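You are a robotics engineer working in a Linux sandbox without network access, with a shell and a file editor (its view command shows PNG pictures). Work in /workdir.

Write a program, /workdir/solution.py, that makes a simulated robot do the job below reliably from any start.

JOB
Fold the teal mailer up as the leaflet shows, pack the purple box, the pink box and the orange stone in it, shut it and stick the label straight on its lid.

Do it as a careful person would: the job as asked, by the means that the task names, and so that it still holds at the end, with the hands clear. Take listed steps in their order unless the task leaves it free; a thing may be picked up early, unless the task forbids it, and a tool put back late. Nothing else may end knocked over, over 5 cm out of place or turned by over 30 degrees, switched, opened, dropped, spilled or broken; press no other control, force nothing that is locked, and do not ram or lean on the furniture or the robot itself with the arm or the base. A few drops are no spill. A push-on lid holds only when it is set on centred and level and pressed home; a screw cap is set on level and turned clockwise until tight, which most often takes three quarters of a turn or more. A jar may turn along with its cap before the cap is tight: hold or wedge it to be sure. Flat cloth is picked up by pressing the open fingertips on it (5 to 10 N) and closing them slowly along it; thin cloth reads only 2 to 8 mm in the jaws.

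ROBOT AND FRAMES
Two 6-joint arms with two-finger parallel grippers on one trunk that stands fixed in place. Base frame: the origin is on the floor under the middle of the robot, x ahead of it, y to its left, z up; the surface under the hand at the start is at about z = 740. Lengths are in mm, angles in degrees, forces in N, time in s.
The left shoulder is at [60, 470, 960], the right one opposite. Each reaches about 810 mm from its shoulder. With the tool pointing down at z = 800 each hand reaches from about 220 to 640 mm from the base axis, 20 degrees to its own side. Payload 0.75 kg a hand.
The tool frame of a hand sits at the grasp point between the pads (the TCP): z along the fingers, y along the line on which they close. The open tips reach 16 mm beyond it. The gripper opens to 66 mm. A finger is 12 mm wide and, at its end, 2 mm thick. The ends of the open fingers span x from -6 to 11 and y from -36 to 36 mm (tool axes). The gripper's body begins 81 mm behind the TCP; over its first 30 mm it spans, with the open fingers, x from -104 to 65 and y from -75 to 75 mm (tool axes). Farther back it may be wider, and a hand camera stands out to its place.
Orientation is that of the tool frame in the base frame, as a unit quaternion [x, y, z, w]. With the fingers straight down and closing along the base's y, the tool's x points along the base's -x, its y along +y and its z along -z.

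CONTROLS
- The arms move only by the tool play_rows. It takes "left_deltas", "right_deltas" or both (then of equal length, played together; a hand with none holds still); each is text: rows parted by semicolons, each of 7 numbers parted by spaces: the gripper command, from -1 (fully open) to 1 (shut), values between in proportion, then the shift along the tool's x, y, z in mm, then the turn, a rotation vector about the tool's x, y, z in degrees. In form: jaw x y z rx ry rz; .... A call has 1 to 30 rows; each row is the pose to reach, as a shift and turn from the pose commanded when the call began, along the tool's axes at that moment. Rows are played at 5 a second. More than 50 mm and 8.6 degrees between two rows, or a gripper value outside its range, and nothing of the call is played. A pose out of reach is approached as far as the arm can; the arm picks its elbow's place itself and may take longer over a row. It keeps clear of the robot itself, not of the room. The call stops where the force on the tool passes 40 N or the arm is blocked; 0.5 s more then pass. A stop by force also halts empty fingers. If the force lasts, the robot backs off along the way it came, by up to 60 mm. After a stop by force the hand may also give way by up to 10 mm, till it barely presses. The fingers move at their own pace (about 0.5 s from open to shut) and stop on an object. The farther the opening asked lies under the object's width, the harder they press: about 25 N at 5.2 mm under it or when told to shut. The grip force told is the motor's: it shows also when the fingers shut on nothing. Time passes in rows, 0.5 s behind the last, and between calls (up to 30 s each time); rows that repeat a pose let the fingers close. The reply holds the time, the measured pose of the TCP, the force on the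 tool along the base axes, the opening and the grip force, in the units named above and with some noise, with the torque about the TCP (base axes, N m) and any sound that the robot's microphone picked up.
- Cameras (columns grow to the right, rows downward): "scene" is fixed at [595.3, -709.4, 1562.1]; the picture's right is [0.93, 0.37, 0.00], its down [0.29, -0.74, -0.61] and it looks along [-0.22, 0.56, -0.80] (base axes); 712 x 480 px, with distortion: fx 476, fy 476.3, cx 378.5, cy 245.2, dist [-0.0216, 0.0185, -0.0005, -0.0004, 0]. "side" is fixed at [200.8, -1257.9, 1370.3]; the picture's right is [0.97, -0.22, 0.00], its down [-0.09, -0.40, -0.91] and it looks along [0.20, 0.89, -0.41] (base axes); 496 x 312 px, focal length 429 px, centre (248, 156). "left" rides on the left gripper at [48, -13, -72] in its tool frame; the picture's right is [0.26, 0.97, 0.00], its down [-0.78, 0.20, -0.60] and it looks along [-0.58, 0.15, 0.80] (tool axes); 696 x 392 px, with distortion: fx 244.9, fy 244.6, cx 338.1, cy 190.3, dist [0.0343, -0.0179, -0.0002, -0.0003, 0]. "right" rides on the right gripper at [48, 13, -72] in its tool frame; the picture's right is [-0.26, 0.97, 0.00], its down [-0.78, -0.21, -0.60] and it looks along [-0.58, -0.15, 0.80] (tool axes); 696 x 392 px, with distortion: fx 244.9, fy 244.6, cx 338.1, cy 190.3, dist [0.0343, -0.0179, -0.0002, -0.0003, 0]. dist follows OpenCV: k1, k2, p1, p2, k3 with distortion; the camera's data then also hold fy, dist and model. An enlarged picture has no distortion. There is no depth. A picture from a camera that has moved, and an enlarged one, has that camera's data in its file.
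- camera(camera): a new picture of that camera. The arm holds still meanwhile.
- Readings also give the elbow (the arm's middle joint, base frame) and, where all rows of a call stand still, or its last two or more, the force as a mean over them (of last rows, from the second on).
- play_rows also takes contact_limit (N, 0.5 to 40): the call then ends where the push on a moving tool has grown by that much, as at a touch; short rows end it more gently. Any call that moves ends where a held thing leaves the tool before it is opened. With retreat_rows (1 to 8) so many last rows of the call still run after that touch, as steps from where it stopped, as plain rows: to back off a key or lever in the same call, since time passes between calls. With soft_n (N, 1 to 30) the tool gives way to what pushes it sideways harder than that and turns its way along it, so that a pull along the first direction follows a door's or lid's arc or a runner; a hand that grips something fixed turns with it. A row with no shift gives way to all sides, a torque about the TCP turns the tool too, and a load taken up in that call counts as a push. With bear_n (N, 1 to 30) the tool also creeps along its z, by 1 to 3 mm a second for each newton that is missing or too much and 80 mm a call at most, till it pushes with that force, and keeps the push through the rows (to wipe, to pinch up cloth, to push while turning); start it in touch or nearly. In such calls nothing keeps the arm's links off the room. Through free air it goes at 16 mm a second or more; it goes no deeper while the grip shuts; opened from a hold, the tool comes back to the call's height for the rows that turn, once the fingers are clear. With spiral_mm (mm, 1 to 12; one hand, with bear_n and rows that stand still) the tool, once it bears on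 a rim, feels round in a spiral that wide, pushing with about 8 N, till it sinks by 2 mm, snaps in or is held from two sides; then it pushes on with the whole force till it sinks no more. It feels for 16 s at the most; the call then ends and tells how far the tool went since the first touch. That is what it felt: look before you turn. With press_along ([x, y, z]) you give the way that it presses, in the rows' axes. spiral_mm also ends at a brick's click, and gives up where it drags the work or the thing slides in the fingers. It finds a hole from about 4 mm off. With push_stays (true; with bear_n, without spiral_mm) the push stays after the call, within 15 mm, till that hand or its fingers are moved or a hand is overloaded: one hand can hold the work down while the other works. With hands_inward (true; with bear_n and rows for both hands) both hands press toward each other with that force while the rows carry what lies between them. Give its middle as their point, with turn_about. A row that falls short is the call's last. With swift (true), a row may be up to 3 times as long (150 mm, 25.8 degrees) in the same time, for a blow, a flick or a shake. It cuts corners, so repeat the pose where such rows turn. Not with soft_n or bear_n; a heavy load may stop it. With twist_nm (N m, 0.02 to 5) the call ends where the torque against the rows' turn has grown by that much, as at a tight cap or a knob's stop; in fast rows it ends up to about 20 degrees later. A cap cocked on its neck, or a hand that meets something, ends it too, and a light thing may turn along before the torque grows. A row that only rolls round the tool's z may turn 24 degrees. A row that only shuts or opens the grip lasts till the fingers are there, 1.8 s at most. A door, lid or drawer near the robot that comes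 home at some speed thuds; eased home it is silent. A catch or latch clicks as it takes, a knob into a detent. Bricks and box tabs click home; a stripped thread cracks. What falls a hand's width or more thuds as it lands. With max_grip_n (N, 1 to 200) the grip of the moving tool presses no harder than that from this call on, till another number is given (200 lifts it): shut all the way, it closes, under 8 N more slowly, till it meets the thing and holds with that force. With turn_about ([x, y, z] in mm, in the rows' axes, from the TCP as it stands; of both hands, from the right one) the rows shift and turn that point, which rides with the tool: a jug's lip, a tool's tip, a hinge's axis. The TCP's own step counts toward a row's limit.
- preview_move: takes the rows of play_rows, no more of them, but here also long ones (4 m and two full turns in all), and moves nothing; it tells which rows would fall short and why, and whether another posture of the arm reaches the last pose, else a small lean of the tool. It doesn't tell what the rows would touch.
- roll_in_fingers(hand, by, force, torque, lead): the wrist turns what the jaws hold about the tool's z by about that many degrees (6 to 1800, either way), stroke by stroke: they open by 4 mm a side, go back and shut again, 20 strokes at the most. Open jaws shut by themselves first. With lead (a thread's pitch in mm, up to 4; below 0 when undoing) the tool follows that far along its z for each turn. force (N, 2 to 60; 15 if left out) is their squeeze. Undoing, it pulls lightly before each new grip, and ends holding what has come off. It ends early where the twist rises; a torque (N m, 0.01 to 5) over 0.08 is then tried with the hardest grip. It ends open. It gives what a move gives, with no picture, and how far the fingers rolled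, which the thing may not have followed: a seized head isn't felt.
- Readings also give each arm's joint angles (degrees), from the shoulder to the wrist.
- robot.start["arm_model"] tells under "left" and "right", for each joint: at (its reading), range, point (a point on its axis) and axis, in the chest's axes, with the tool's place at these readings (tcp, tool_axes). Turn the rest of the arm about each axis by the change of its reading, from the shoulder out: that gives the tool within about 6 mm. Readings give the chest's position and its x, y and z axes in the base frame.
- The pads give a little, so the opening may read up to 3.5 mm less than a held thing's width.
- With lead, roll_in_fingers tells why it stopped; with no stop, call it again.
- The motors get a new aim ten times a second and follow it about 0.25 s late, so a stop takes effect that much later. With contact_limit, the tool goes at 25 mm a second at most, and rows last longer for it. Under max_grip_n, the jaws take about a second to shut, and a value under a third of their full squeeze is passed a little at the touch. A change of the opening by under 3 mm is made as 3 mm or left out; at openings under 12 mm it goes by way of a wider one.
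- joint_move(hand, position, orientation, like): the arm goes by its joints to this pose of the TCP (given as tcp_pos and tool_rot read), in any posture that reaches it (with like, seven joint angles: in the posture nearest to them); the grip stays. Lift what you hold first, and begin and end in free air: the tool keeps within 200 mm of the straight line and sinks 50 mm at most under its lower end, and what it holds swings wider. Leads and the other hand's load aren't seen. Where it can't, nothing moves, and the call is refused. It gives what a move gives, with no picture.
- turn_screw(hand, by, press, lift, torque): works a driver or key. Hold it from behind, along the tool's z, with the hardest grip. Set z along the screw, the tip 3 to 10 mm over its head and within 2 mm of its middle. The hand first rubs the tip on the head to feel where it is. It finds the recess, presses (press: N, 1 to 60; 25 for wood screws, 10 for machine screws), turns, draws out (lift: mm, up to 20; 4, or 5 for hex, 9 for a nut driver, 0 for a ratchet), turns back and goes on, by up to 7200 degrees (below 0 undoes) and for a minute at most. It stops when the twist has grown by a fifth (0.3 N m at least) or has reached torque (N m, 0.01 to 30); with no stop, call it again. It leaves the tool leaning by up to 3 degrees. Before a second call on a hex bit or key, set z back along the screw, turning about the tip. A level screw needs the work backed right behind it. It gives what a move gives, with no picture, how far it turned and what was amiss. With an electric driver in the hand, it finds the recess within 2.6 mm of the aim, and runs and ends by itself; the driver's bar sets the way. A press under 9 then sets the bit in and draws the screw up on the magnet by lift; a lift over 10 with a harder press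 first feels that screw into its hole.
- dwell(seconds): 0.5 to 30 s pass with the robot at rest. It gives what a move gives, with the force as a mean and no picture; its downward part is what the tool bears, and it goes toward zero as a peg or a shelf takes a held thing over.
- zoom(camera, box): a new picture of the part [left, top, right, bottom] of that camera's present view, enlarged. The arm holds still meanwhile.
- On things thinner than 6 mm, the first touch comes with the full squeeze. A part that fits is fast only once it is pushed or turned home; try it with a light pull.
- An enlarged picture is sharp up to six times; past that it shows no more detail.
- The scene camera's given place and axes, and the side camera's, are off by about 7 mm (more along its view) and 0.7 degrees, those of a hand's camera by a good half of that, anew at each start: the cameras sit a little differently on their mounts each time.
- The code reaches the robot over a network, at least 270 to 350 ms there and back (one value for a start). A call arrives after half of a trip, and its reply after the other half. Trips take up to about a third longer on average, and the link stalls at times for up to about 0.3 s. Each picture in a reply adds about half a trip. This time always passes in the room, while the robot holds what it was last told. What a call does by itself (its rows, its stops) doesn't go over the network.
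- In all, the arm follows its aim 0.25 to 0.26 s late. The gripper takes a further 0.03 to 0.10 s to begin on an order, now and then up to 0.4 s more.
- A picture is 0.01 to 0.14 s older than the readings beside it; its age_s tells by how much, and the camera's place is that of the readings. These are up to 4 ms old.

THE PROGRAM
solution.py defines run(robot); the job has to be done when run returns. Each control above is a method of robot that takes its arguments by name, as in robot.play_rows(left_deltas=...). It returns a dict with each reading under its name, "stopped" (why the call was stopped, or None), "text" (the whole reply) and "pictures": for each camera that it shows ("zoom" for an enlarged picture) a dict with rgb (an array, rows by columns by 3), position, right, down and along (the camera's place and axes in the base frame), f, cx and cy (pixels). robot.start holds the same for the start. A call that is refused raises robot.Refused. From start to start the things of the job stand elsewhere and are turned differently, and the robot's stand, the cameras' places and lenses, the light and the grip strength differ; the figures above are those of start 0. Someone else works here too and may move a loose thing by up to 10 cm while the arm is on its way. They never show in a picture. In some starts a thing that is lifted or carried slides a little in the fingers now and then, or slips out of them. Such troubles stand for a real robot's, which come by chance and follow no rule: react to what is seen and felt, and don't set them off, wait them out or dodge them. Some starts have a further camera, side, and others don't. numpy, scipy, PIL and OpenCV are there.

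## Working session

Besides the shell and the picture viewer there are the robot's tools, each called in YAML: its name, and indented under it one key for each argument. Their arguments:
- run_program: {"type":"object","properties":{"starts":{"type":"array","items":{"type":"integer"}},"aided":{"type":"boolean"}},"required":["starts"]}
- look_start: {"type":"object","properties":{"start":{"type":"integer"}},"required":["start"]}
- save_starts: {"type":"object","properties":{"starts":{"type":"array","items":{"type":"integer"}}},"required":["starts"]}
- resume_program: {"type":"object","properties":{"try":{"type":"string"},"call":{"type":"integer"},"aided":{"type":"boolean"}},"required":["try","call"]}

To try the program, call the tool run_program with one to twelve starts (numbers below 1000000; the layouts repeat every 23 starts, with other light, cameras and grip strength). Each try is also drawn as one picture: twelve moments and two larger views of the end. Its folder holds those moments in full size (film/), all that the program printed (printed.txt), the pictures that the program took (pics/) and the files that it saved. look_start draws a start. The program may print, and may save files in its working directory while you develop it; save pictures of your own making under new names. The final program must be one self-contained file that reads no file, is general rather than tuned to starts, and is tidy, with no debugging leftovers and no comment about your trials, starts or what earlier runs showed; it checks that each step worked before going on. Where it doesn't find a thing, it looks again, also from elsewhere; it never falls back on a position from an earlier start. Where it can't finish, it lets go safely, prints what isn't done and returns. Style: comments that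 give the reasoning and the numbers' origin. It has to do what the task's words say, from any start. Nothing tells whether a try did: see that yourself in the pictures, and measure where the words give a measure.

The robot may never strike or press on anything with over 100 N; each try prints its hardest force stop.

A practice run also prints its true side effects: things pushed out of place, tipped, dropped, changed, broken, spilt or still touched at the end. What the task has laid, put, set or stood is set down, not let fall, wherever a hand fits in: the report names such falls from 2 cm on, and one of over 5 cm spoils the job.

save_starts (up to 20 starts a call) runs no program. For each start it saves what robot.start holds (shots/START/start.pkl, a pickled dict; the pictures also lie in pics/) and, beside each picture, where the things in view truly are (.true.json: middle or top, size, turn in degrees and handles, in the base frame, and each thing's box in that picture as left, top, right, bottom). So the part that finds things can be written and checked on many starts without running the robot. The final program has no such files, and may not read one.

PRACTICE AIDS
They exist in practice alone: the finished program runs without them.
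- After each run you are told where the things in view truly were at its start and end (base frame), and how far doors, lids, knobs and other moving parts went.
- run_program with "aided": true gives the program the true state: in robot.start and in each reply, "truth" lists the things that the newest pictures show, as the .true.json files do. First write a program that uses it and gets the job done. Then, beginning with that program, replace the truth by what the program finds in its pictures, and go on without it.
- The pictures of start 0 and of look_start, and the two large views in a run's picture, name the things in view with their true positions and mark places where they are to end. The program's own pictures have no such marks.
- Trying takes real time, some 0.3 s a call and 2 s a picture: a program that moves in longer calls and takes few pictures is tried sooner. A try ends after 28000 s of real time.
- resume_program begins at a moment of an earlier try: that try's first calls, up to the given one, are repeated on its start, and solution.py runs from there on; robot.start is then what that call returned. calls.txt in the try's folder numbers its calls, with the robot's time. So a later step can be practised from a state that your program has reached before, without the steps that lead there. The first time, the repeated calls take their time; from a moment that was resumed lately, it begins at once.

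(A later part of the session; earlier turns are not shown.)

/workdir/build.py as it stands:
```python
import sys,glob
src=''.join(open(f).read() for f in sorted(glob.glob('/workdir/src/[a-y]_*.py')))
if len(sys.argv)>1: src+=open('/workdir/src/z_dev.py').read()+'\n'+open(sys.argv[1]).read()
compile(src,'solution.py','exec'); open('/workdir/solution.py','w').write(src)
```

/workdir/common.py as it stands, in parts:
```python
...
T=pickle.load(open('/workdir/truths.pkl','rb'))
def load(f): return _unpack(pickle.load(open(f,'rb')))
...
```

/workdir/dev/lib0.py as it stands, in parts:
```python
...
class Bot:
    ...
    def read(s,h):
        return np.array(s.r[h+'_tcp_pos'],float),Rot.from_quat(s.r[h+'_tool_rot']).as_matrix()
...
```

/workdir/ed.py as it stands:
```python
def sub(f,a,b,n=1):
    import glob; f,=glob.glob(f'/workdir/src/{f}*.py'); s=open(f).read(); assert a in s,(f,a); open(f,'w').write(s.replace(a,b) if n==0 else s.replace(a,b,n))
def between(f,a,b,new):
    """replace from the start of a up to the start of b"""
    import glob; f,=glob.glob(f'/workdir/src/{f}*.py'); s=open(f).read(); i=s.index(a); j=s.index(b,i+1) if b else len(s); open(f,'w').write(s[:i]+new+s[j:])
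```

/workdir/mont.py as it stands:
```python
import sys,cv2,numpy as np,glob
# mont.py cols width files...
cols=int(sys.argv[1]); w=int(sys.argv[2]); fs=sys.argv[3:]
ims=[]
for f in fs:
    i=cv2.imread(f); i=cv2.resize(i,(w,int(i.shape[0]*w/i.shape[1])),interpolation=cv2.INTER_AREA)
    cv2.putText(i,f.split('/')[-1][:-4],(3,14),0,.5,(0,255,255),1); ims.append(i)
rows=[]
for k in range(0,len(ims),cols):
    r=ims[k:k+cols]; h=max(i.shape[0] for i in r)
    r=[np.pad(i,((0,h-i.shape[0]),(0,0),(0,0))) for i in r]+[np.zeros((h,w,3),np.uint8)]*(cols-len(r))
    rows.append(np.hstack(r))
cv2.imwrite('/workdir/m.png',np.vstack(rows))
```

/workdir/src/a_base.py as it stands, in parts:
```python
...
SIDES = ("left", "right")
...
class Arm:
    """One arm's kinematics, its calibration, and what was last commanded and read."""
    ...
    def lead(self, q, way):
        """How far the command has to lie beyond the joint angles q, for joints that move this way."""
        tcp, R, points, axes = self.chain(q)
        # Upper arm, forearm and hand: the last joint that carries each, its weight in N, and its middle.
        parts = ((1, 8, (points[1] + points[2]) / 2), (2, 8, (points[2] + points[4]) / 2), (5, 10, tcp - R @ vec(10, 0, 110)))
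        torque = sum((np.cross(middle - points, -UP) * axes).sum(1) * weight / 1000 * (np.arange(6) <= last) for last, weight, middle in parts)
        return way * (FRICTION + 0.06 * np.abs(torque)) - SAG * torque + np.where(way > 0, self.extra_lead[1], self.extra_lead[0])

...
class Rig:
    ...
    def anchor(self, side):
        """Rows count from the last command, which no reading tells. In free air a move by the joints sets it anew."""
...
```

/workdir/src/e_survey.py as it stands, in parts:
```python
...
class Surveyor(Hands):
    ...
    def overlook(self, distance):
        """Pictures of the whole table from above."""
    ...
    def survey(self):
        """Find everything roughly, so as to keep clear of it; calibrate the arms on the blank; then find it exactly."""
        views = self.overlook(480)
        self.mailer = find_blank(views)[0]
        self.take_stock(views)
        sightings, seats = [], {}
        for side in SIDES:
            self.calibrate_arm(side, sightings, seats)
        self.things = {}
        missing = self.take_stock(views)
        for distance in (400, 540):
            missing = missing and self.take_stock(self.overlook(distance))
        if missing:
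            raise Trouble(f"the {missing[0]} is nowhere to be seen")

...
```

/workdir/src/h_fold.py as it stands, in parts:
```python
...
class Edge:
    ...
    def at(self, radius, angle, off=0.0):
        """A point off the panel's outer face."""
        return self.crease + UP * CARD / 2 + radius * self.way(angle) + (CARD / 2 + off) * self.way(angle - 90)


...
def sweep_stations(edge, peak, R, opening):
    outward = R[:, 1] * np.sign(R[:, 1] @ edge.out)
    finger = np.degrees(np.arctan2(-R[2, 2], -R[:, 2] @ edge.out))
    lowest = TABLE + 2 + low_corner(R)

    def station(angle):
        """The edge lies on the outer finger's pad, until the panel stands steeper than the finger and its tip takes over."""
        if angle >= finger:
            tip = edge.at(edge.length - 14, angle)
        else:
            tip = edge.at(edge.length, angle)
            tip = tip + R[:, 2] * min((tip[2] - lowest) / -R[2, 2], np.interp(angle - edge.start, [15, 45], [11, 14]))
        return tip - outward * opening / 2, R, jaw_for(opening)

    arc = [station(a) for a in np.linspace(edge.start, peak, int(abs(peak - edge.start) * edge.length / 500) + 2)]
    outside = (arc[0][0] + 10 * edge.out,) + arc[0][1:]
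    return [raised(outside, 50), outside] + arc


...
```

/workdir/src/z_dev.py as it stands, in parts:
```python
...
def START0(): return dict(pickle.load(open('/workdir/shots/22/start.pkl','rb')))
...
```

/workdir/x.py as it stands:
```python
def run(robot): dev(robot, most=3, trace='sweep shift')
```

```bash
cd /workdir && for s in 0 1 22 2; do grep -v shift runs/088_start$s/log.txt | cut -c1-200; echo; done; python3 mont.py 4 450 runs/088_start*/s/*.png
```

```text
STEP 0 @0 finding the things t=0 cpu=0
    20 stock (375,75,-100) e(-6.0,26.0,-2.0) [ 282. -477.  800.  411.] ['orange stone'] pink[-19.  40.] purp[ 9. -1.] labe[ 2. 35.] leaf[ 716. -298.]
    50 stock (381,41,-98) e(0.0,-7.9,-0.1) [ 282. -547.  800.  393.] [] oran[ -6. -12.] pink[-5. -8.] purp[ 3. -7.] labe[-5. -9.] leaf[ 744. -330.]
STEP 1 @50 lifting the blank's first edge t=133 cpu=15
    50 plan lift the back ear L 18l
    64 loc (382,31,-98) d10 e(-0.2,-6.8,-1.1) 489:0.98 
  TROUBLE 64 the edge of the back ear L has not come up ['make_handle', 'crease', 'rake']
    74 loc (382,31,-98) d0 e(-0.1,-6.7,-1.0) 491:0.98 
    74 plan lift the back ear L 20l
    86 loc (384,30,-97) d3 e(0.4,-6.9,-1.0) 505:0.96 beL17/16
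    86 plan fold the back ear L 2l
    89 rec purple box 2 (array([ 2.1, -7.2,  0. ]), np.float64(-1.0))
    91 rec purple box 3 (array([-0.6, -6.6,  0. ]), np.float64(-1.0))
    107 sweep10 l A [-139.    75.3    8. ] B [-95.8  75.3  33.5] lag [3.3 0.3 3.2] F [-1. -4.  3.] o 50.1 0.0
    108 sweep12 l A [-130.    75.5    8.4] B [-86.6  76.1  34. ] lag [-1.3  2.4  3. ] F [-2. -5.  2.] o 50.4 0.5
    109 sweep16 l A [-56.2  78.7  18.6] B [-13.1  78.9  44.1] lag [0.  3.8 6.1] F [-3. -4.  3.] o 50.1 0.2
    110 sweep20 l A [-93.3  74.3 102.2] B [-50.1  74.8 127.6] lag [ 1.6 -0.4  3.6] F [ 0.  1. -3.] o 50.1 0.0
    115 loc (384,30,-97) d0 e(0.4,-6.3,-0.9) 487:0.94 beL85/80
STEP 2 @115 folding the front t=0 cpu=23
    115 carry (384,30,-97) -> (405,90,-102)
    118 rec pink box 4 (array([-1.6, -9.5,  0. ]), np.float64(-0.5))
    120 rec pink box 2 (array([-1.7, -8.9,  0. ]), np.float64(0.5))
    136 hold left [-93.  80.  35.] 1.8
    142 loc (403,85,-102) d6 e(1.0,-7.1,-0.6) 528:0.97 beL85/81
    142 plan lift the front infl 26l
    157 loc (404,83,-103) d2 e(1.5,-7.1,-0.6) 528:0.97 beL85/80
  TROUBLE 157 the edge of the front has not come up ['crease', 'rake']
    166 loc (405,84,-103) d1 e(1.7,-6.5,-0.5) 517:0.98 beL85/80
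    166 plan lift the front 26l
    181 loc (408,81,-103) d4 e(1.0,-6.7,-0.2) 533:0.96 beL85/80
  TROUBLE 181 the edge of the front has not come up ['crease', 'rake']

STEP 0 @0 finding the things t=0 cpu=0
    20 stock (340,25,-60) e(-11.0,-5.0,-2.0) [ 218. -491.  800.  445.] [] oran[-13.  -8.] pink[-14.  -9.] purp[-3. -2.] labe[-11.  -9.] leaf[ 696. -251.]
    50 stock (353,34,-58) e(1.6,3.8,0.3) [ 234. -490.  800.  450.] [] oran[4. 0.] pink[ 5. -2.] purp[-2.  3.] labe[6. 1.] leaf[ 720. -238.]
STEP 1 @50 lifting the blank's first edge t=134 cpu=14
    50 plan lift the front 16l
    62 loc (355,34,-58) d3 e(3.3,3.1,1.0) 568:0.99 
  TROUBLE 62 the edge of the front has not come up ['make_handle', 'crease', 'rake']
    72 loc (355,34,-58) d0 e(3.1,3.4,1.0) 577:0.99 
    72 plan lift the front 17l
  ! 90 None thud 
    94 loc (357,172,-47) d137 e(-0.2,2.8,0.9) 50:0.07 8:0.01 65:0.11 0:0.00 188:0.24 462:0.88 fr1/10
  TROUBLE 94 the edge of the front has not come up ['make_handle', 'crease', 'rake']
    109 loc (356,171,-47) d1 e(-1.3,2.0,0.8) 223:0.29 228:0.30 385:0.54 391:0.56 494:0.68 fr1/10 beL7/-0 beR5/1
    109 plan lift the front 18l
    131 loc (352,168,-46) d5 e(0.2,1.6,-0.0) 235:0.31 235:0.31 316:0.54 316:0.54 498:0.67 fr6/16 beL4/-0
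  TROUBLE 131 the edge of the front has not come up ['make_handle', 'crease', 'rake']

STEP 0 @0 finding the things t=0 cpu=0
    20 stock (350,-25,-92) e(-2.0,-3.0,0.0) [ 182. -577.  800.  343.] [] oran[4. 6.] pink[-2.  3.] purp[ 4. -8.] labe[3. 2.] leaf[ 644. -324.]
    50 stock (351,-21,-91) e(-1.1,0.8,0.5) [ 182. -593.  800.  355.] [] oran[ 1. -3.] pink[-1. -3.] purp[-0.  4.] labe[ 2. -3.] leaf[ 652. -336.]
STEP 1 @50 lifting the blank's first edge t=134 cpu=15
    50 plan lift the back ear R 18r
    64 loc (353,-19,-91) d3 e(0.2,1.0,-0.3) 512:0.95 beR12/12
    64 plan fold the back ear R 3r
    70 sweep10 r A [142.5  77.7   7. ] B [99.4 77.7 31.9] lag [-0.1  2.8  3.6] F [ 1. -3.  2.] o 49.8 0.0
    71 sweep12 r A [134.2  78.2   6.5] B [90.9 78.7 31.5] lag [4.1 5.1 2.4] F [ 5. -3.  2.] o 50.0 0.9
    72 sweep16 r A [57.1 79.  16.9] B [13.9 79.  41.7] lag [0.8 4.  4.1] F [ 4. -3.  2.] o 49.8 0.3
    73 sweep20 r A [ 95.7  76.7 102.7] B [ 52.6  76.5 127.6] lag [0.3 1.6 4. ] F [-0.  1. -4.] o 49.8 0.1
    79 loc (353,-19,-91) d0 e(-0.8,0.9,-0.4) 527:0.97 beR86/83
STEP 2 @79 folding the front t=0 cpu=18
    79 carry (353,-19,-91) -> (380,30,-78)
    85 hold right [92. 80. 34.] 1.8
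    91 loc (382,31,-79) d2 e(0.2,0.5,0.3) 522:0.95 
    91 plan lift the front 111l 29l
    103 loc (383,30,-79) d1 e(-0.2,1.4,-0.6) 513:0.94 fr12/14 beR88/83
    103 plan fold the front 28r
    109 sweep10 r A [  18.4 -114.3    5.1] B [ 24.4 -52.4  27.2] lag [0.8 1.2 1.2] F [-2.  1.  2.] o 66.0 0.0
    110 sweep12 r A [  20.  -105.7    4.5] B [ 24.1 -43.7  26.7] lag [ -4.4 -10.4  -1.3] F [ 5. -9.  3.] o 66.0 0.4
    111 sweep16 r A [19.5 36.3 55.3] B [ 14.8 -25.8  33.4] lag [-5.8 -6.4  4.1] F [ 6. -9.  5.] o 66.0 0.4
    112 sweep20 r A [ 21.8 -70.9 103.2] B [ 27.3  -9.  125.3] lag [ 1.6  1.  -0.6] F [-1.  0. -4.] o 66.0 0.0
    117 loc (383,30,-78) d0 e(0.5,1.4,-0.4) 496:0.93 fr70/70 beR87/83
STEP 3 @117 folding the front ear L t=0 cpu=30
    117 plan fold the front ear L 24l
    133 loc (385,31,-79) d2 e(-0.3,1.0,-0.2) 525:0.92 feL87/89 beR88/83
STEP 4 @133 folding the front ear R t=0 cpu=31
    133 carry (385,31,-79) -> (380,120,-102)
    136 rec purple box 1 (array([-0.1,  3.7,  0. ]), np.float64(0.5))
    138 rec purple box 2 (array([-2.1,  3.8,  0. ]), np.float64(0.5))
    154 hold left [-26. -66.  40.] 2.4
    160 loc (382,120,-102) d2 e(-0.0,2.3,0.3) 564:0.90 
    160 plan fold the front ear R 78r 21r
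    178 loc (380,120,-102) d2 e(-0.4,1.6,0.5) 555:0.89 feR85/82
STEP 5 @178 folding the back ear L t=0 cpu=42
    178 plan fold the back ear L 2l
    186 sweep9 r A [ 26.  -44.1  92.1] B [ 26.  -41.9  92.2] lag [-0.4  2.   2.1] F [10. -3. -0.] o 2.2 28.9
    187 sweep10 l A [-137.8   74.3    8. ] B [-95.   74.4  33.4] lag [ 3.6 -0.6  1. ] F [0. 1. 3.] o 49.8 0.0
    188 sweep12 l A [-133.5   77.4    8.7] B [-90.3  78.2  34.4] lag [-5.3  3.6  1.3] F [-4. -5.  3.] o 50.2 0.8
    189 sweep14 r A [ 25.6 -52.6  45. ] B [ 25.5 -50.5  45.4] lag [-0.8  3.4  1.8] F [-1.  0.  1.] o 2.2 28.8
    191 sweep16 l A [-53.4  74.5  14.1] B [-10.4  74.8  39.6] lag [ 2.8 -0.3  1.7] F [-2. -5.  2.] o 50.0 0.1
    192 sweep20 l A [-96.9  74.6  98.3] B [-53.9  74.8 123.9] lag [ 2.8 -0.3  0.8] F [ 0.  0. -3.] o 50.0 0.0
    197 loc (390,119,-101) d11 e(-0.8,1.2,-0.3) 550:0.86 beL-4/-3
  TROUBLE 197 the back ear L has not stayed up ['crease']
    207 loc (390,120,-101) d0 e(-1.0,1.7,-0.4) 542:0.86 
    207 plan fold the back ear L 3l
    215 sweep9 r A [ 27.3 -46.   87.9] B [ 27.3 -44.2  88. ] lag [-0.8  0.2 -1. ] F [10. -2.  0.] o 1.8 29.2
    216 sweep10 l A [-137.8   73.8    8.6] B [-95.   74.1  34. ] lag [ 3.6 -1.   1.6] F [0. 0. 2.] o 49.8 0.0
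    217 sweep12 l A [-133.2   77.3    8.5] B [-90.1  78.   34.2] lag [-5.1  3.4  1.1] F [-3. -3.  2.] o 50.2 0.7
    218 sweep14 r A [ 26.8 -53.4  43.9] B [ 26.8 -51.6  44.3] lag [-1.3  2.5  1.8] F [-2.  1.  1.] o 1.8 29.4
    220 sweep16 l A [-53.   74.5  14.9] B [-10.   74.6  40.4] lag [ 3.1 -0.3  2.5] F [-2. -6.  1.] o 50.0 0.0
    221 sweep20 l A [-98.2  74.7  99. ] B [-55.2  75.1 124.5] lag [ 1.6 -0.   1.5] F [ 0. -0. -3.] o 50.0 0.1
    226 loc (397,115,-101) d8 e(-0.5,1.5,-0.4) 557:0.90 feR81/82
  TROUBLE 226 the back ear L has not stayed up ['crease']
    235 loc (397,115,-101) d0 e(-0.4,1.8,-0.4) 555:0.86 
    235 plan fold the back ear L 3l
    243 sweep9 r A [ 26.2 -46.1  89.7] B [ 26.2 -43.9  89.8] lag [-1.2  0.9  1.1] F [10. -3. -1.] o 2.2 28.6
    244 sweep10 l A [-139.3   73.9    8.1] B [-96.5  74.2  33.5] lag [ 2.1 -0.9  1. ] F [-0.  1.  2.] o 49.8 0.0
    245 sweep12 l A [-131.7   77.2    8.6] B [-88.5  78.   34.1] lag [-3.7  3.5  1.1] F [-3. -5.  3.] o 50.2 1.0
    246 sweep14 r A [ 26.8 -54.6  43.2] B [ 26.8 -52.5  43.6] lag [-0.6  2.   1.5] F [-0. -0.  2.] o 2.2 29.4
    248 sweep16 l A [-53.   74.7  15.6] B [-10.   74.8  41. ] lag [ 3.1 -0.2  3.1] F [-2. -5.  2.] o 50.0 0.2
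    249 sweep20 l A [-97.5  74.9  98.8] B [-54.5  75.4 124.2] lag [2.2 0.2 1.2] F [ 0. -0. -4.] o 50.0 0.0
    254 loc (403,111,-102) d7 e(-0.3,0.9,0.4) 556:0.90 
  TROUBLE 254 the back ear L has not stayed up ['crease']

STEP 0 @0 finding the things t=0 cpu=0
    20 stock (380,30,-20) e(-19.0,-29.0,0.0) [ 182. -514.  800.  426.] ['pink box'] oran[-23. -26.] purp[-14. -11.] labe[ -1. -25.] leaf[ 644. -292.]
    50 stock (403,64,-19) e(3.9,5.1,0.7) [ 194. -492.  800.  456.] [] oran[5. 2.] pink[5. 2.] purp[-1.  4.] labe[7. 3.] leaf[ 664. -268.]
STEP 1 @50 lifting the blank's first edge t=137 cpu=15
    50 plan lift the front 16l
    52 rec pink box 1 (array([5.9, 2.3, 0. ]), np.float64(1.0))
    54 rec pink box 2 (array([7.2, 2.9, 0. ]), np.float64(0.0))
    78 loc (402,64,-20) d1 e(4.0,4.7,0.3) 554:0.97 
  TROUBLE 78 the edge of the front has not come up ['make_handle', 'crease', 'rake']
    88 loc (403,63,-20) d1 e(4.9,4.4,0.5) 565:0.97 
    88 plan lift the front 15l
    102 loc (401,65,-20) d3 e(4.0,4.1,0.7) 555:0.97 
  TROUBLE 102 the edge of the front has not come up ['make_handle', 'crease', 'rake']
    111 loc (402,65,-20) d1 e(4.7,4.4,0.8) 575:0.98 
    111 plan lift the front 15l
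    125 loc (400,65,-21) d2 e(3.6,3.6,0.3) 561:0.97 
  TROUBLE 125 the edge of the front has not come up ['make_handle', 'crease', 'rake']
```

View /workdir/m.png

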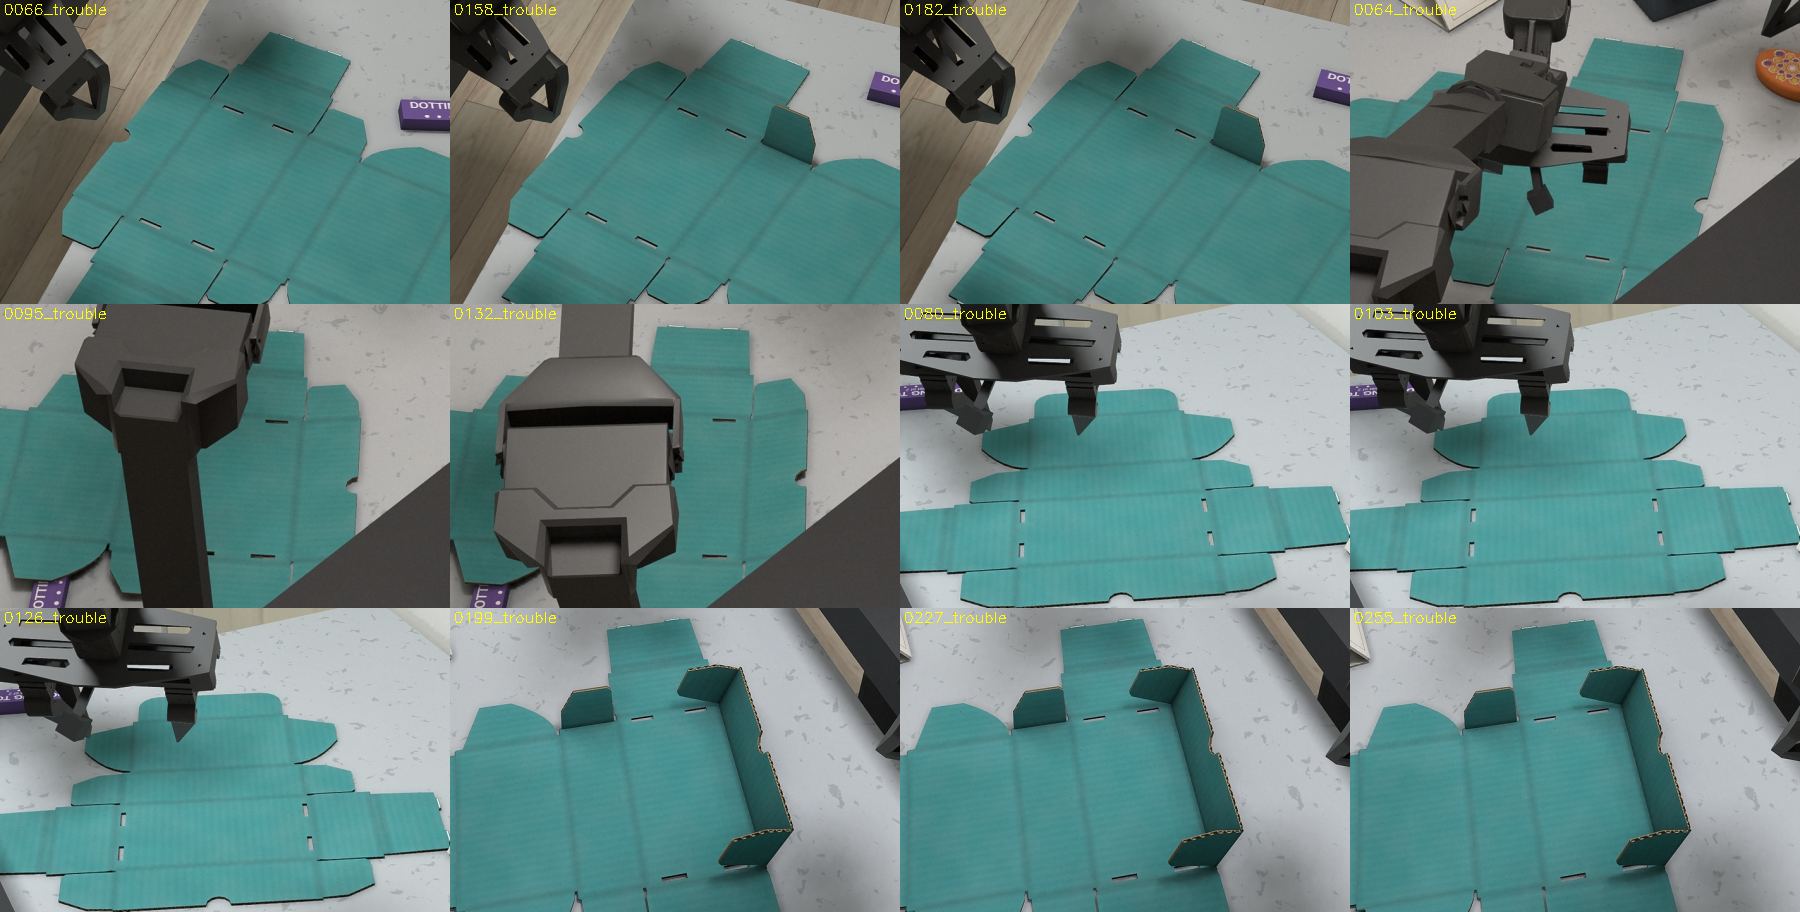

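```bash
cd /workdir && cat > t5.py <<'E'
exec(open('/workdir/common.py').read())
np.set_printoptions(precision=2)
for f in sorted(glob.glob('runs/088*/plays.pkl')):
    P=pickle.load(open(f,'rb'))
    for side in SIDES:
        A=Arm(side,START0()); R=[p for p in P if p['side']==side and p['free'] and not p['load']]
        lag=np.array([p['lag'] for p in R]); print(f[5:16],side,len(R),'lag mean',lag.mean(0),'sd',lag.std(0),'after settle',[round(np.linalg.norm(p['lag']),1) for p in R if p['fr']])
        out=[]
        for j in range(6):
            for w in (-1,1):
                v=[]
                for p in R:
                    path=np.r_[p['aim0'][j],p['path'][:,j]]; d=np.diff(path); d=d[np.abs(d)>0.06]
                    if len(d) and np.sign(d[-1])==w:
                        k=len(d)-1
                        while k and np.sign(d[k-1])==w: k-=1
                        if abs(d[k:].sum())>1.5:
                            way=np.zeros(6); way[j]=w
                            v.append((p['cmd']-p['q']-A.lead(p['q'],way))[j])
                out.append(f'{np.mean(v):5.2f}±{np.std(v):.2f}')
            out.append('|')
        print('    ',*out); print('     extra',R[-1]['extra'].T.ravel())
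E
python3 t5.py
```

```text
088_start0/ left 44 lag mean [ 0.63 -1.36  3.93] sd [1.2  1.53 3.11] after settle [np.float64(3.3), np.float64(1.7)]
      0.29±0.40 -0.03±0.16 |  0.86±0.17  0.77±0.23 |  0.67±0.42  0.18±0.21 | -0.17±0.34 -0.54±0.18 |  0.09±0.23 -0.06±0.30 |  0.19±0.24  0.32±0.37 |
     extra [ 0.12 -0.05  0.57  0.64  0.58  0.22 -0.11 -0.15 -0.03 -0.03  0.08  0.2 ]
088_start0/ right 36 lag mean [0.73 1.44 3.73] sd [1.42 1.1  2.65] after settle [np.float64(1.7)]
      0.17±0.20 -0.02±0.25 |  0.58±0.10  0.64±0.15 |  0.69±0.30  0.40±0.19 |  0.25±0.16  0.38±0.00 |  0.12±0.23  0.02±0.26 |  0.19±0.52  0.24±0.27 |
     extra [ 0.08 -0.04  0.51  0.58  0.6   0.3   0.17  0.05  0.07  0.    0.02  0.21]
088_start1/ left 29 lag mean [ 0.68 -1.    4.74] sd [1.45 1.55 2.41] after settle []
      0.50±0.41  0.03±0.15 |  0.72±0.15  0.66±0.08 |  0.65±0.24  0.31±0.19 |  0.05±0.34 -0.16±0.24 |  0.12±0.23 -0.01±0.22 | -0.06±0.38  0.10±0.43 |
     extra [ 0.12  0.02  0.51  0.5   0.45  0.27  0.04 -0.03  0.06  0.   -0.03  0.04]
088_start1/ right 28 lag mean [1.09 1.02 3.99] sd [1.44 0.76 2.41] after settle []
      0.05±0.16 -0.14±0.18 |  0.38±0.12  0.41±0.13 |  0.74±0.24  0.45±0.29 |  0.62±0.00  0.32±0.47 | -0.00±0.17 -0.10±0.33 | -0.06±0.28 -0.11±0.24 |
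     extra [ 0.07 -0.07  0.23  0.33  0.51  0.28  0.06  0.09 -0.   -0.04 -0.05 -0.05]
088_start2/ left 22 lag mean [ 0.37 -1.77  5.29] sd [1.17 1.33 2.96] after settle []
      0.29±0.37 -0.01±0.21 |  0.85±0.10  0.66±0.24 |  0.71±0.41  0.17±0.20 |  0.34±0.08 -0.18±0.53 |  0.12±0.28 -0.05±0.29 |  0.09±0.37  0.01±0.31 |
     extra [ 0.16 -0.02  0.36  0.5   0.34  0.15  0.08 -0.06  0.07  0.04  0.02 -0.02]
088_start2/ right 30 lag mean [0.84 1.75 4.45] sd [1.24 1.53 3.6 ] after settle [np.float64(3.9)]
      0.35±0.29  0.10±0.22 |  0.63±0.21  0.52±0.24 |  1.03±0.45  0.27±0.41 | -0.06±0.00 -0.26±0.55 | -0.17±0.30 -0.12±0.35 | -0.02±0.28  0.04±0.36 |
     extra [ 0.21  0.04  0.32  0.52  0.64  0.14 -0.01 -0.1  -0.18 -0.05  0.01  0.03]
088_start22 left 66 lag mean [-0.11 -1.58  2.58] sd [1.12 1.55 3.16] after settle [np.float64(3.6), np.float64(2.8), np.float64(2.8)]
      0.19±0.36  0.09±0.26 |  0.81±0.17  0.87±0.18 |  0.27±0.29  0.17±0.21 | -0.53±0.54 -0.77±0.53 |  0.26±0.37 -0.02±0.34 |  0.46±0.41  0.56±0.53 |
     extra [ 0.08  0.1   0.67  0.76  0.24  0.17 -0.5  -0.41  0.26 -0.09  0.28  0.6 ]
088_start22 right 69 lag mean [1.31 0.39 2.  ] sd [1.25 0.96 1.97] after settle [np.float64(1.5), np.float64(2.8), np.float64(3.4), np.float64(2.0), np.float64(2.0)]
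      0.12±0.19  0.01±0.17 |  0.44±0.15  0.42±0.19 |  0.78±0.25  0.46±0.22 |  0.51±0.39  0.03±0.48 | -0.15±0.21 -0.17±0.20 | -0.17±0.38 -0.04±0.40 |
     extra [ 0.14 -0.    0.45  0.42  0.75  0.42  0.46 -0.1  -0.17 -0.13 -0.07  0.05]
```

```bash
cd /workdir && cat > /tmp/e.py <<'E'
from ed import *
sub('e_','''        views = self.overlook(480)
        self.mailer = find_blank''','''        for side in SIDES:
            self.anchor(side)
        views = self.overlook(480)
        self.mailer = find_blank''')
sub('h_','''    outside = (arc[0][0] + 10 * edge.out,) + arc[0][1:]
''','''    # The finger comes down 10 mm beyond where the edge would be if it lay flat.
    outside = (arc[0][0] + edge.out * (10 + opening / 2 * (outward @ -edge.out) + (edge.at(edge.length, 0) - arc[0][0]) @ edge.out),) + arc[0][1:]
''')
E
PYTHONPATH=. python3 /tmp/e.py; echo "def run(robot): dev(robot, most=2, until=3, trace='sweep rake')" > x.py && python3 build.py x.py
```

```text
(no output)
```

run_program:
  starts: [0,1,2]
  aided: true

```text
start 0: the program ran to its end; ended at 431 s after 162 calls; force stops 0; side effects: none; picture: runs/089_start0/film.png
truly, at the start (base frame, mm): teal mailer middle [381.0, 49.0, 741.0], turned -98.0 degrees; purple box middle [580.0, 199.0, 748.0], turned 20.0 degrees; teal mailer inside top [385.0, 48.0, 743.0], turned -98.0 degrees; pink box middle [355.0, -234.0, 748.0], turned 34.0 degrees; orange stone middle [581.0, -182.0, 749.0], turned 150.0 degrees; label middle [453.0, -355.0, 815.0], turned -90.0 degrees; teal mailer front wall middle [301.0, 59.0, 741.0], turned to -0.0 degrees (shut 90.0, open 0.0); teal mailer left front ear middle [316.0, 171.0, 741.0], turned to -0.0 degrees (shut 90.0, open 0.0); teal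 mailer left outer wall middle [397.0, 170.0, 741.0], turned to -0.0 degrees (shut 90.0, open 0.0); teal mailer back wall middle [462.0, 38.0, 741.0], turned to -0.0 degrees (shut 90.0, open 0.0); teal mailer right front ear middle [287.0, -53.0, 741.0], turned to -0.0 degrees (shut 90.0, open 0.0); teal mailer right outer wall middle [365.0, -73.0, 741.0], turned to -0.0 degrees (shut 90.0, open 0.0); teal mailer left wall top middle [401.0, 202.0, 741.0], turned to 0.0 degrees (shut 90.0, open 0.0); teal mailer left back ear middle [475.0, 150.0, 741.0], turned to 0.0 degrees (shut 90.0, open 0.0); teal mailer right inner wall middle [357.0, -136.0, 741.0], turned to 0.0 degrees (shut 90.0, open 0.0); teal mailer right wall top middle [361.0, -105.0, 741.0], turned to 0.0 degrees (shut 90.0, open 0.0)
truly, at the end (base frame, mm): teal mailer middle [417.0, 122.0, 741.0], turned -86.0 degrees; purple box middle [616.0, 288.0, 748.0], turned 0.0 degrees; teal mailer inside top [421.0, 122.0, 743.0], turned -86.0 degrees; pink box middle [355.0, -234.0, 748.0], turned 34.0 degrees; orange stone middle [581.0, -182.0, 749.0], turned 150.0 degrees; label middle [453.0, -355.0, 815.0], turned -90.0 degrees; label feeder middle [490.0, -355.0, 777.0], turned -90.0 degrees; teal mailer left front ear middle [347.0, 229.0, 767.0], turned to -1.0 degrees (shut 90.0, open 0.0); teal mailer left inner wall middle [403.0, 308.0, 742.0], turned to 0.3 degrees (shut 90.0, open 0.0); teal mailer left wall top middle [406.0, 276.0, 742.0], turned to 0.2 degrees (shut 90.0, open 0.0); teal mailer left outer wall middle [408.0, 244.0, 742.0], turned to 0.0 degrees (shut 90.0, open 0.0); teal mailer left back ear middle [490.0, 220.0, 764.0], turned to 83.4 degrees (shut 90.0, open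 0.0); teal mailer front wall middle [355.0, 117.0, 769.0], turned to 70.8 degrees (shut 90.0, open 0.0); teal mailer left lid wing middle [571.0, 237.0, 742.0], turned to 0.2 degrees (shut 90.0, open 0.0); teal mailer back wall middle [499.0, 128.0, 741.0], turned to -0.0 degrees (shut 90.0, open 0.0); teal mailer right inner wall middle [431.0, -65.0, 742.0], turned to 0.3 degrees (shut 90.0, open 0.0)
truly, parts that move: teal mailer front wall turns from 90 (shut) to 0 (open) degrees: -0 at the start, -0 to 138.1 on the way, 70.8 at the end; teal mailer left front ear turns from 90 (shut) to 0 (open) degrees: -0 at the start, -5.1 to 1.1 on the way, -1 at the end; teal mailer left outer wall turns from 90 (shut) to 0 (open) degrees: -0 at the start, -0 to 0.7 on the way, 0 at the end; teal mailer back wall turns from 90 (shut) to 0 (open) degrees: -0 at the start, -1 to -0 on the way, -0 at the end; teal mailer right front ear turns from 90 (shut) to 0 (open) degrees: -0 at the start, -5.1 to 0.6 on the way, -1 at the end; teal mailer right outer wall turns from 90 (shut) to 0 (open) degrees: -0 at the start, -0 to 0.7 on the way, 0 at the end; teal mailer left wall top turns from 90 (shut) to 0 (open) degrees: 0 at the start, 0 to 0.2 on the way, 0.2 at the end; teal mailer left back ear turns from 90 (shut) to 0 (open) degrees: 0 at the start, 0 to 161.6 on the way, 83.4 at the end
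While folding the front: the edge of the front has not come up.

start 1: the program ran to its end; ended at 298 s after 107 calls; force stops 0; side effects: none; picture: runs/089_start1/film.png
truly, at the start (base frame, mm): teal mailer middle [351.0, 30.0, 741.0], turned -58.0 degrees; purple box middle [395.0, 362.0, 748.0], turned -48.0 degrees; teal mailer inside top [354.0, 32.0, 743.0], turned -58.0 degrees; pink box middle [281.0, -380.0, 748.0], turned -35.0 degrees; orange stone middle [314.0, -218.0, 749.0], turned 92.0 degrees; label middle [472.0, -249.0, 815.0], turned -108.0 degrees; teal mailer left outer wall middle [287.0, 135.0, 741.0], turned to -0.0 degrees (shut 90.0, open 0.0); teal mailer left back ear middle [360.0, 168.0, 741.0], turned to 0.0 degrees (shut 90.0, open 0.0); teal mailer back wall middle [421.0, 73.0, 741.0], turned to -0.0 degrees (shut 90.0, open 0.0); teal mailer left wall top middle [270.0, 162.0, 741.0], turned to 0.0 degrees (shut 90.0, open 0.0); teal mailer left front ear middle [224.0, 84.0, 741.0], turned to -0.0 degrees (shut 90.0, open 0.0); teal mailer left inner wall middle [253.0, 189.0, 741.0], turned to 0.0 degrees (shut 90.0, open 0.0); teal mailer front wall middle [282.0, -12.0, 741.0], turned to -0.0 degrees (shut 90.0, open 0.0); teal mailer left lid wing middle [435.0, 203.0, 741.0], turned to 0.0 degrees (shut 90.0, open 0.0); teal mailer lid middle [489.0, 115.0, 741.0], turned to -0.0 degrees (shut 90.0, open 0.0); label feeder middle [507.0, -260.0, 777.0], turned -108.0 degrees
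truly, at the end (base frame, mm): teal mailer middle [349.0, 28.0, 742.0], turned -60.0 degrees; purple box middle [395.0, 362.0, 748.0], turned -48.0 degrees; teal mailer inside top [352.0, 30.0, 743.0], turned -60.0 degrees; pink box middle [281.0, -380.0, 748.0], turned -35.0 degrees; orange stone middle [314.0, -218.0, 749.0], turned 92.0 degrees; label middle [472.0, -249.0, 815.0], turned -108.0 degrees; teal mailer left inner wall middle [254.0, 188.0, 742.0], turned to -0.0 degrees (shut 90.0, open 0.0); label feeder middle [507.0, -260.0, 777.0], turned -108.0 degrees; teal mailer left wall top middle [270.0, 161.0, 742.0], turned to -0.0 degrees (shut 90.0, open 0.0); teal mailer left back ear middle [361.0, 165.0, 742.0], turned to 0.0 degrees (shut 90.0, open 0.0); teal mailer left lid wing middle [436.0, 198.0, 742.0], turned to 0.0 degrees (shut 90.0, open 0.0); teal mailer left outer wall middle [287.0, 133.0, 742.0], turned to 0.0 degrees (shut 90.0, open 0.0); teal mailer right front ear middle [353.0, -101.0, 767.0], turned to -1.0 degrees (shut 90.0, open 0.0); teal mailer left front ear middle [238.0, 93.0, 767.0], turned to -1.0 degrees (shut 90.0, open 0.0); teal mailer right inner wall middle [443.0, -133.0, 742.0], turned to -0.0 degrees (shut 90.0, open 0.0); teal mailer right wall top middle [427.0, -106.0, 742.0], turned to -0.0 degrees (shut 90.0, open 0.0)
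truly, parts that move: teal mailer left outer wall turns from 90 (shut) to 0 (open) degrees: -0 at the start, -0 to -0 on the way, 0 at the end; teal mailer left back ear turns from 90 (shut) to 0 (open) degrees: 0 at the start, 0 to 0 on the way, 0 at the end; teal mailer back wall turns from 90 (shut) to 0 (open) degrees: -0 at the start, -0 to -0 on the way, -0 at the end; teal mailer left wall top turns from 90 (shut) to 0 (open) degrees: 0 at the start, 0 to 0 on the way, -0 at the end; teal mailer left front ear turns from 90 (shut) to 0 (open) degrees: -0 at the start, -5 to -0 on the way, -1 at the end; teal mailer left inner wall turns from 90 (shut) to 0 (open) degrees: 0 at the start, 0 to 0 on the way, -0 at the end; teal mailer front wall turns from 90 (shut) to 0 (open) degrees: -0 at the start, -0 to 138.3 on the way, 70.8 at the end; teal mailer left lid wing turns from 90 (shut) to 0 (open) degrees: 0 at the start, 0 to 0 on the way, 0 at the end
While lifting the blank's first edge: the edge of the front has not come up.

start 2: the program ran to its end; ended at 330 s after 118 calls; force stops 0; side effects: none; picture: runs/089_start2/film.png
truly, at the start (base frame, mm): teal mailer middle [399.0, 59.0, 741.0], turned -20.0 degrees; purple box middle [297.0, 378.0, 748.0], turned 162.0 degrees; teal mailer inside top [400.0, 63.0, 743.0], turned -20.0 degrees; pink box middle [260.0, -95.0, 748.0], turned 17.0 degrees; orange stone middle [294.0, -320.0, 749.0], turned 62.0 degrees; label middle [442.0, -296.0, 815.0], turned -88.0 degrees; teal mailer left outer wall middle [284.0, 102.0, 741.0], turned to -0.0 degrees (shut 90.0, open 0.0); teal mailer left back ear middle [320.0, 174.0, 741.0], turned to 0.0 degrees (shut 90.0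, open 0.0); teal mailer left wall top middle [253.0, 113.0, 741.0], turned to 0.0 degrees (shut 90.0, open 0.0); teal mailer back wall middle [427.0, 136.0, 741.0], turned to -0.0 degrees (shut 90.0, open 0.0); teal mailer left front ear middle [265.0, 23.0, 741.0], turned to -0.0 degrees (shut 90.0, open 0.0); teal mailer left inner wall middle [224.0, 124.0, 741.0], turned to 0.0 degrees (shut 90.0, open 0.0); teal mailer front wall middle [371.0, -17.0, 741.0], turned to -0.0 degrees (shut 90.0, open 0.0); teal mailer left lid wing middle [358.0, 247.0, 741.0], turned to 0.0 degrees (shut 90.0, open 0.0); teal mailer lid middle [454.0, 211.0, 741.0], turned to -0.0 degrees (shut 90.0, open 0.0); teal mailer right front ear middle [477.0, -55.0, 741.0], turned to -0.0 degrees (shut 90.0, open 0.0)
truly, at the end (base frame, mm): teal mailer middle [398.0, 58.0, 741.0], turned -18.0 degrees; purple box middle [297.0, 378.0, 748.0], turned 162.0 degrees; teal mailer inside top [399.0, 61.0, 743.0], turned -18.0 degrees; pink box middle [270.0, -436.0, 748.0], turned -1.0 degrees; orange stone middle [294.0, -320.0, 749.0], turned 62.0 degrees; label middle [442.0, -296.0, 815.0], turned -88.0 degrees; teal mailer left lid wing middle [351.0, 244.0, 742.0], turned to 0.5 degrees (shut 90.0, open 0.0); label feeder middle [479.0, -294.0, 777.0], turned -88.0 degrees; teal mailer tuck flap middle [473.0, 283.0, 742.0], turned to 0.0 degrees (shut 90.0, open 0.0); teal mailer left back ear middle [316.0, 169.0, 742.0], turned to 0.7 degrees (shut 90.0, open 0.0); teal mailer lid middle [449.0, 211.0, 742.0], turned to 0.0 degrees (shut 90.0, open 0.0); teal mailer back wall middle [424.0, 135.0, 741.0], turned to -0.0 degrees (shut 90.0, open 0.0); teal mailer left inner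 wall middle [221.0, 116.0, 742.0], turned to 0.1 degrees (shut 90.0, open 0.0); teal mailer left wall top middle [251.0, 106.0, 742.0], turned to 0.1 degrees (shut 90.0, open 0.0); teal mailer left outer wall middle [282.0, 96.0, 742.0], turned to 0.0 degrees (shut 90.0, open 0.0); teal mailer right lid wing middle [547.0, 179.0, 742.0], turned to 0.0 degrees (shut 90.0, open 0.0)
truly, parts that move: teal mailer left outer wall turns from 90 (shut) to 0 (open) degrees: -0 at the start, -0 to 0.8 on the way, 0 at the end; teal mailer left back ear turns from 90 (shut) to 0 (open) degrees: 0 at the start, 0 to 0.7 on the way, 0.7 at the end; teal mailer left wall top turns from 90 (shut) to 0 (open) degrees: 0 at the start, 0 to 0.1 on the way, 0.1 at the end; teal mailer back wall turns from 90 (shut) to 0 (open) degrees: -0 at the start, -0.3 to -0 on the way, -0 at the end; teal mailer left front ear turns from 90 (shut) to 0 (open) degrees: -0 at the start, -1 to 1 on the way, -1 at the end; teal mailer left inner wall turns from 90 (shut) to 0 (open) degrees: 0 at the start, 0 to 0.1 on the way, 0.1 at the end; teal mailer front wall turns from 90 (shut) to 0 (open) degrees: -0 at the start, -0 to 138.3 on the way, 71.3 at the end; teal mailer left lid wing turns from 90 (shut) to 0 (open) degrees: 0 at the start, 0 to 0.6 on the way, 0.5 at the end
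While lifting the blank's first edge: the edge of the front has not come up.
```

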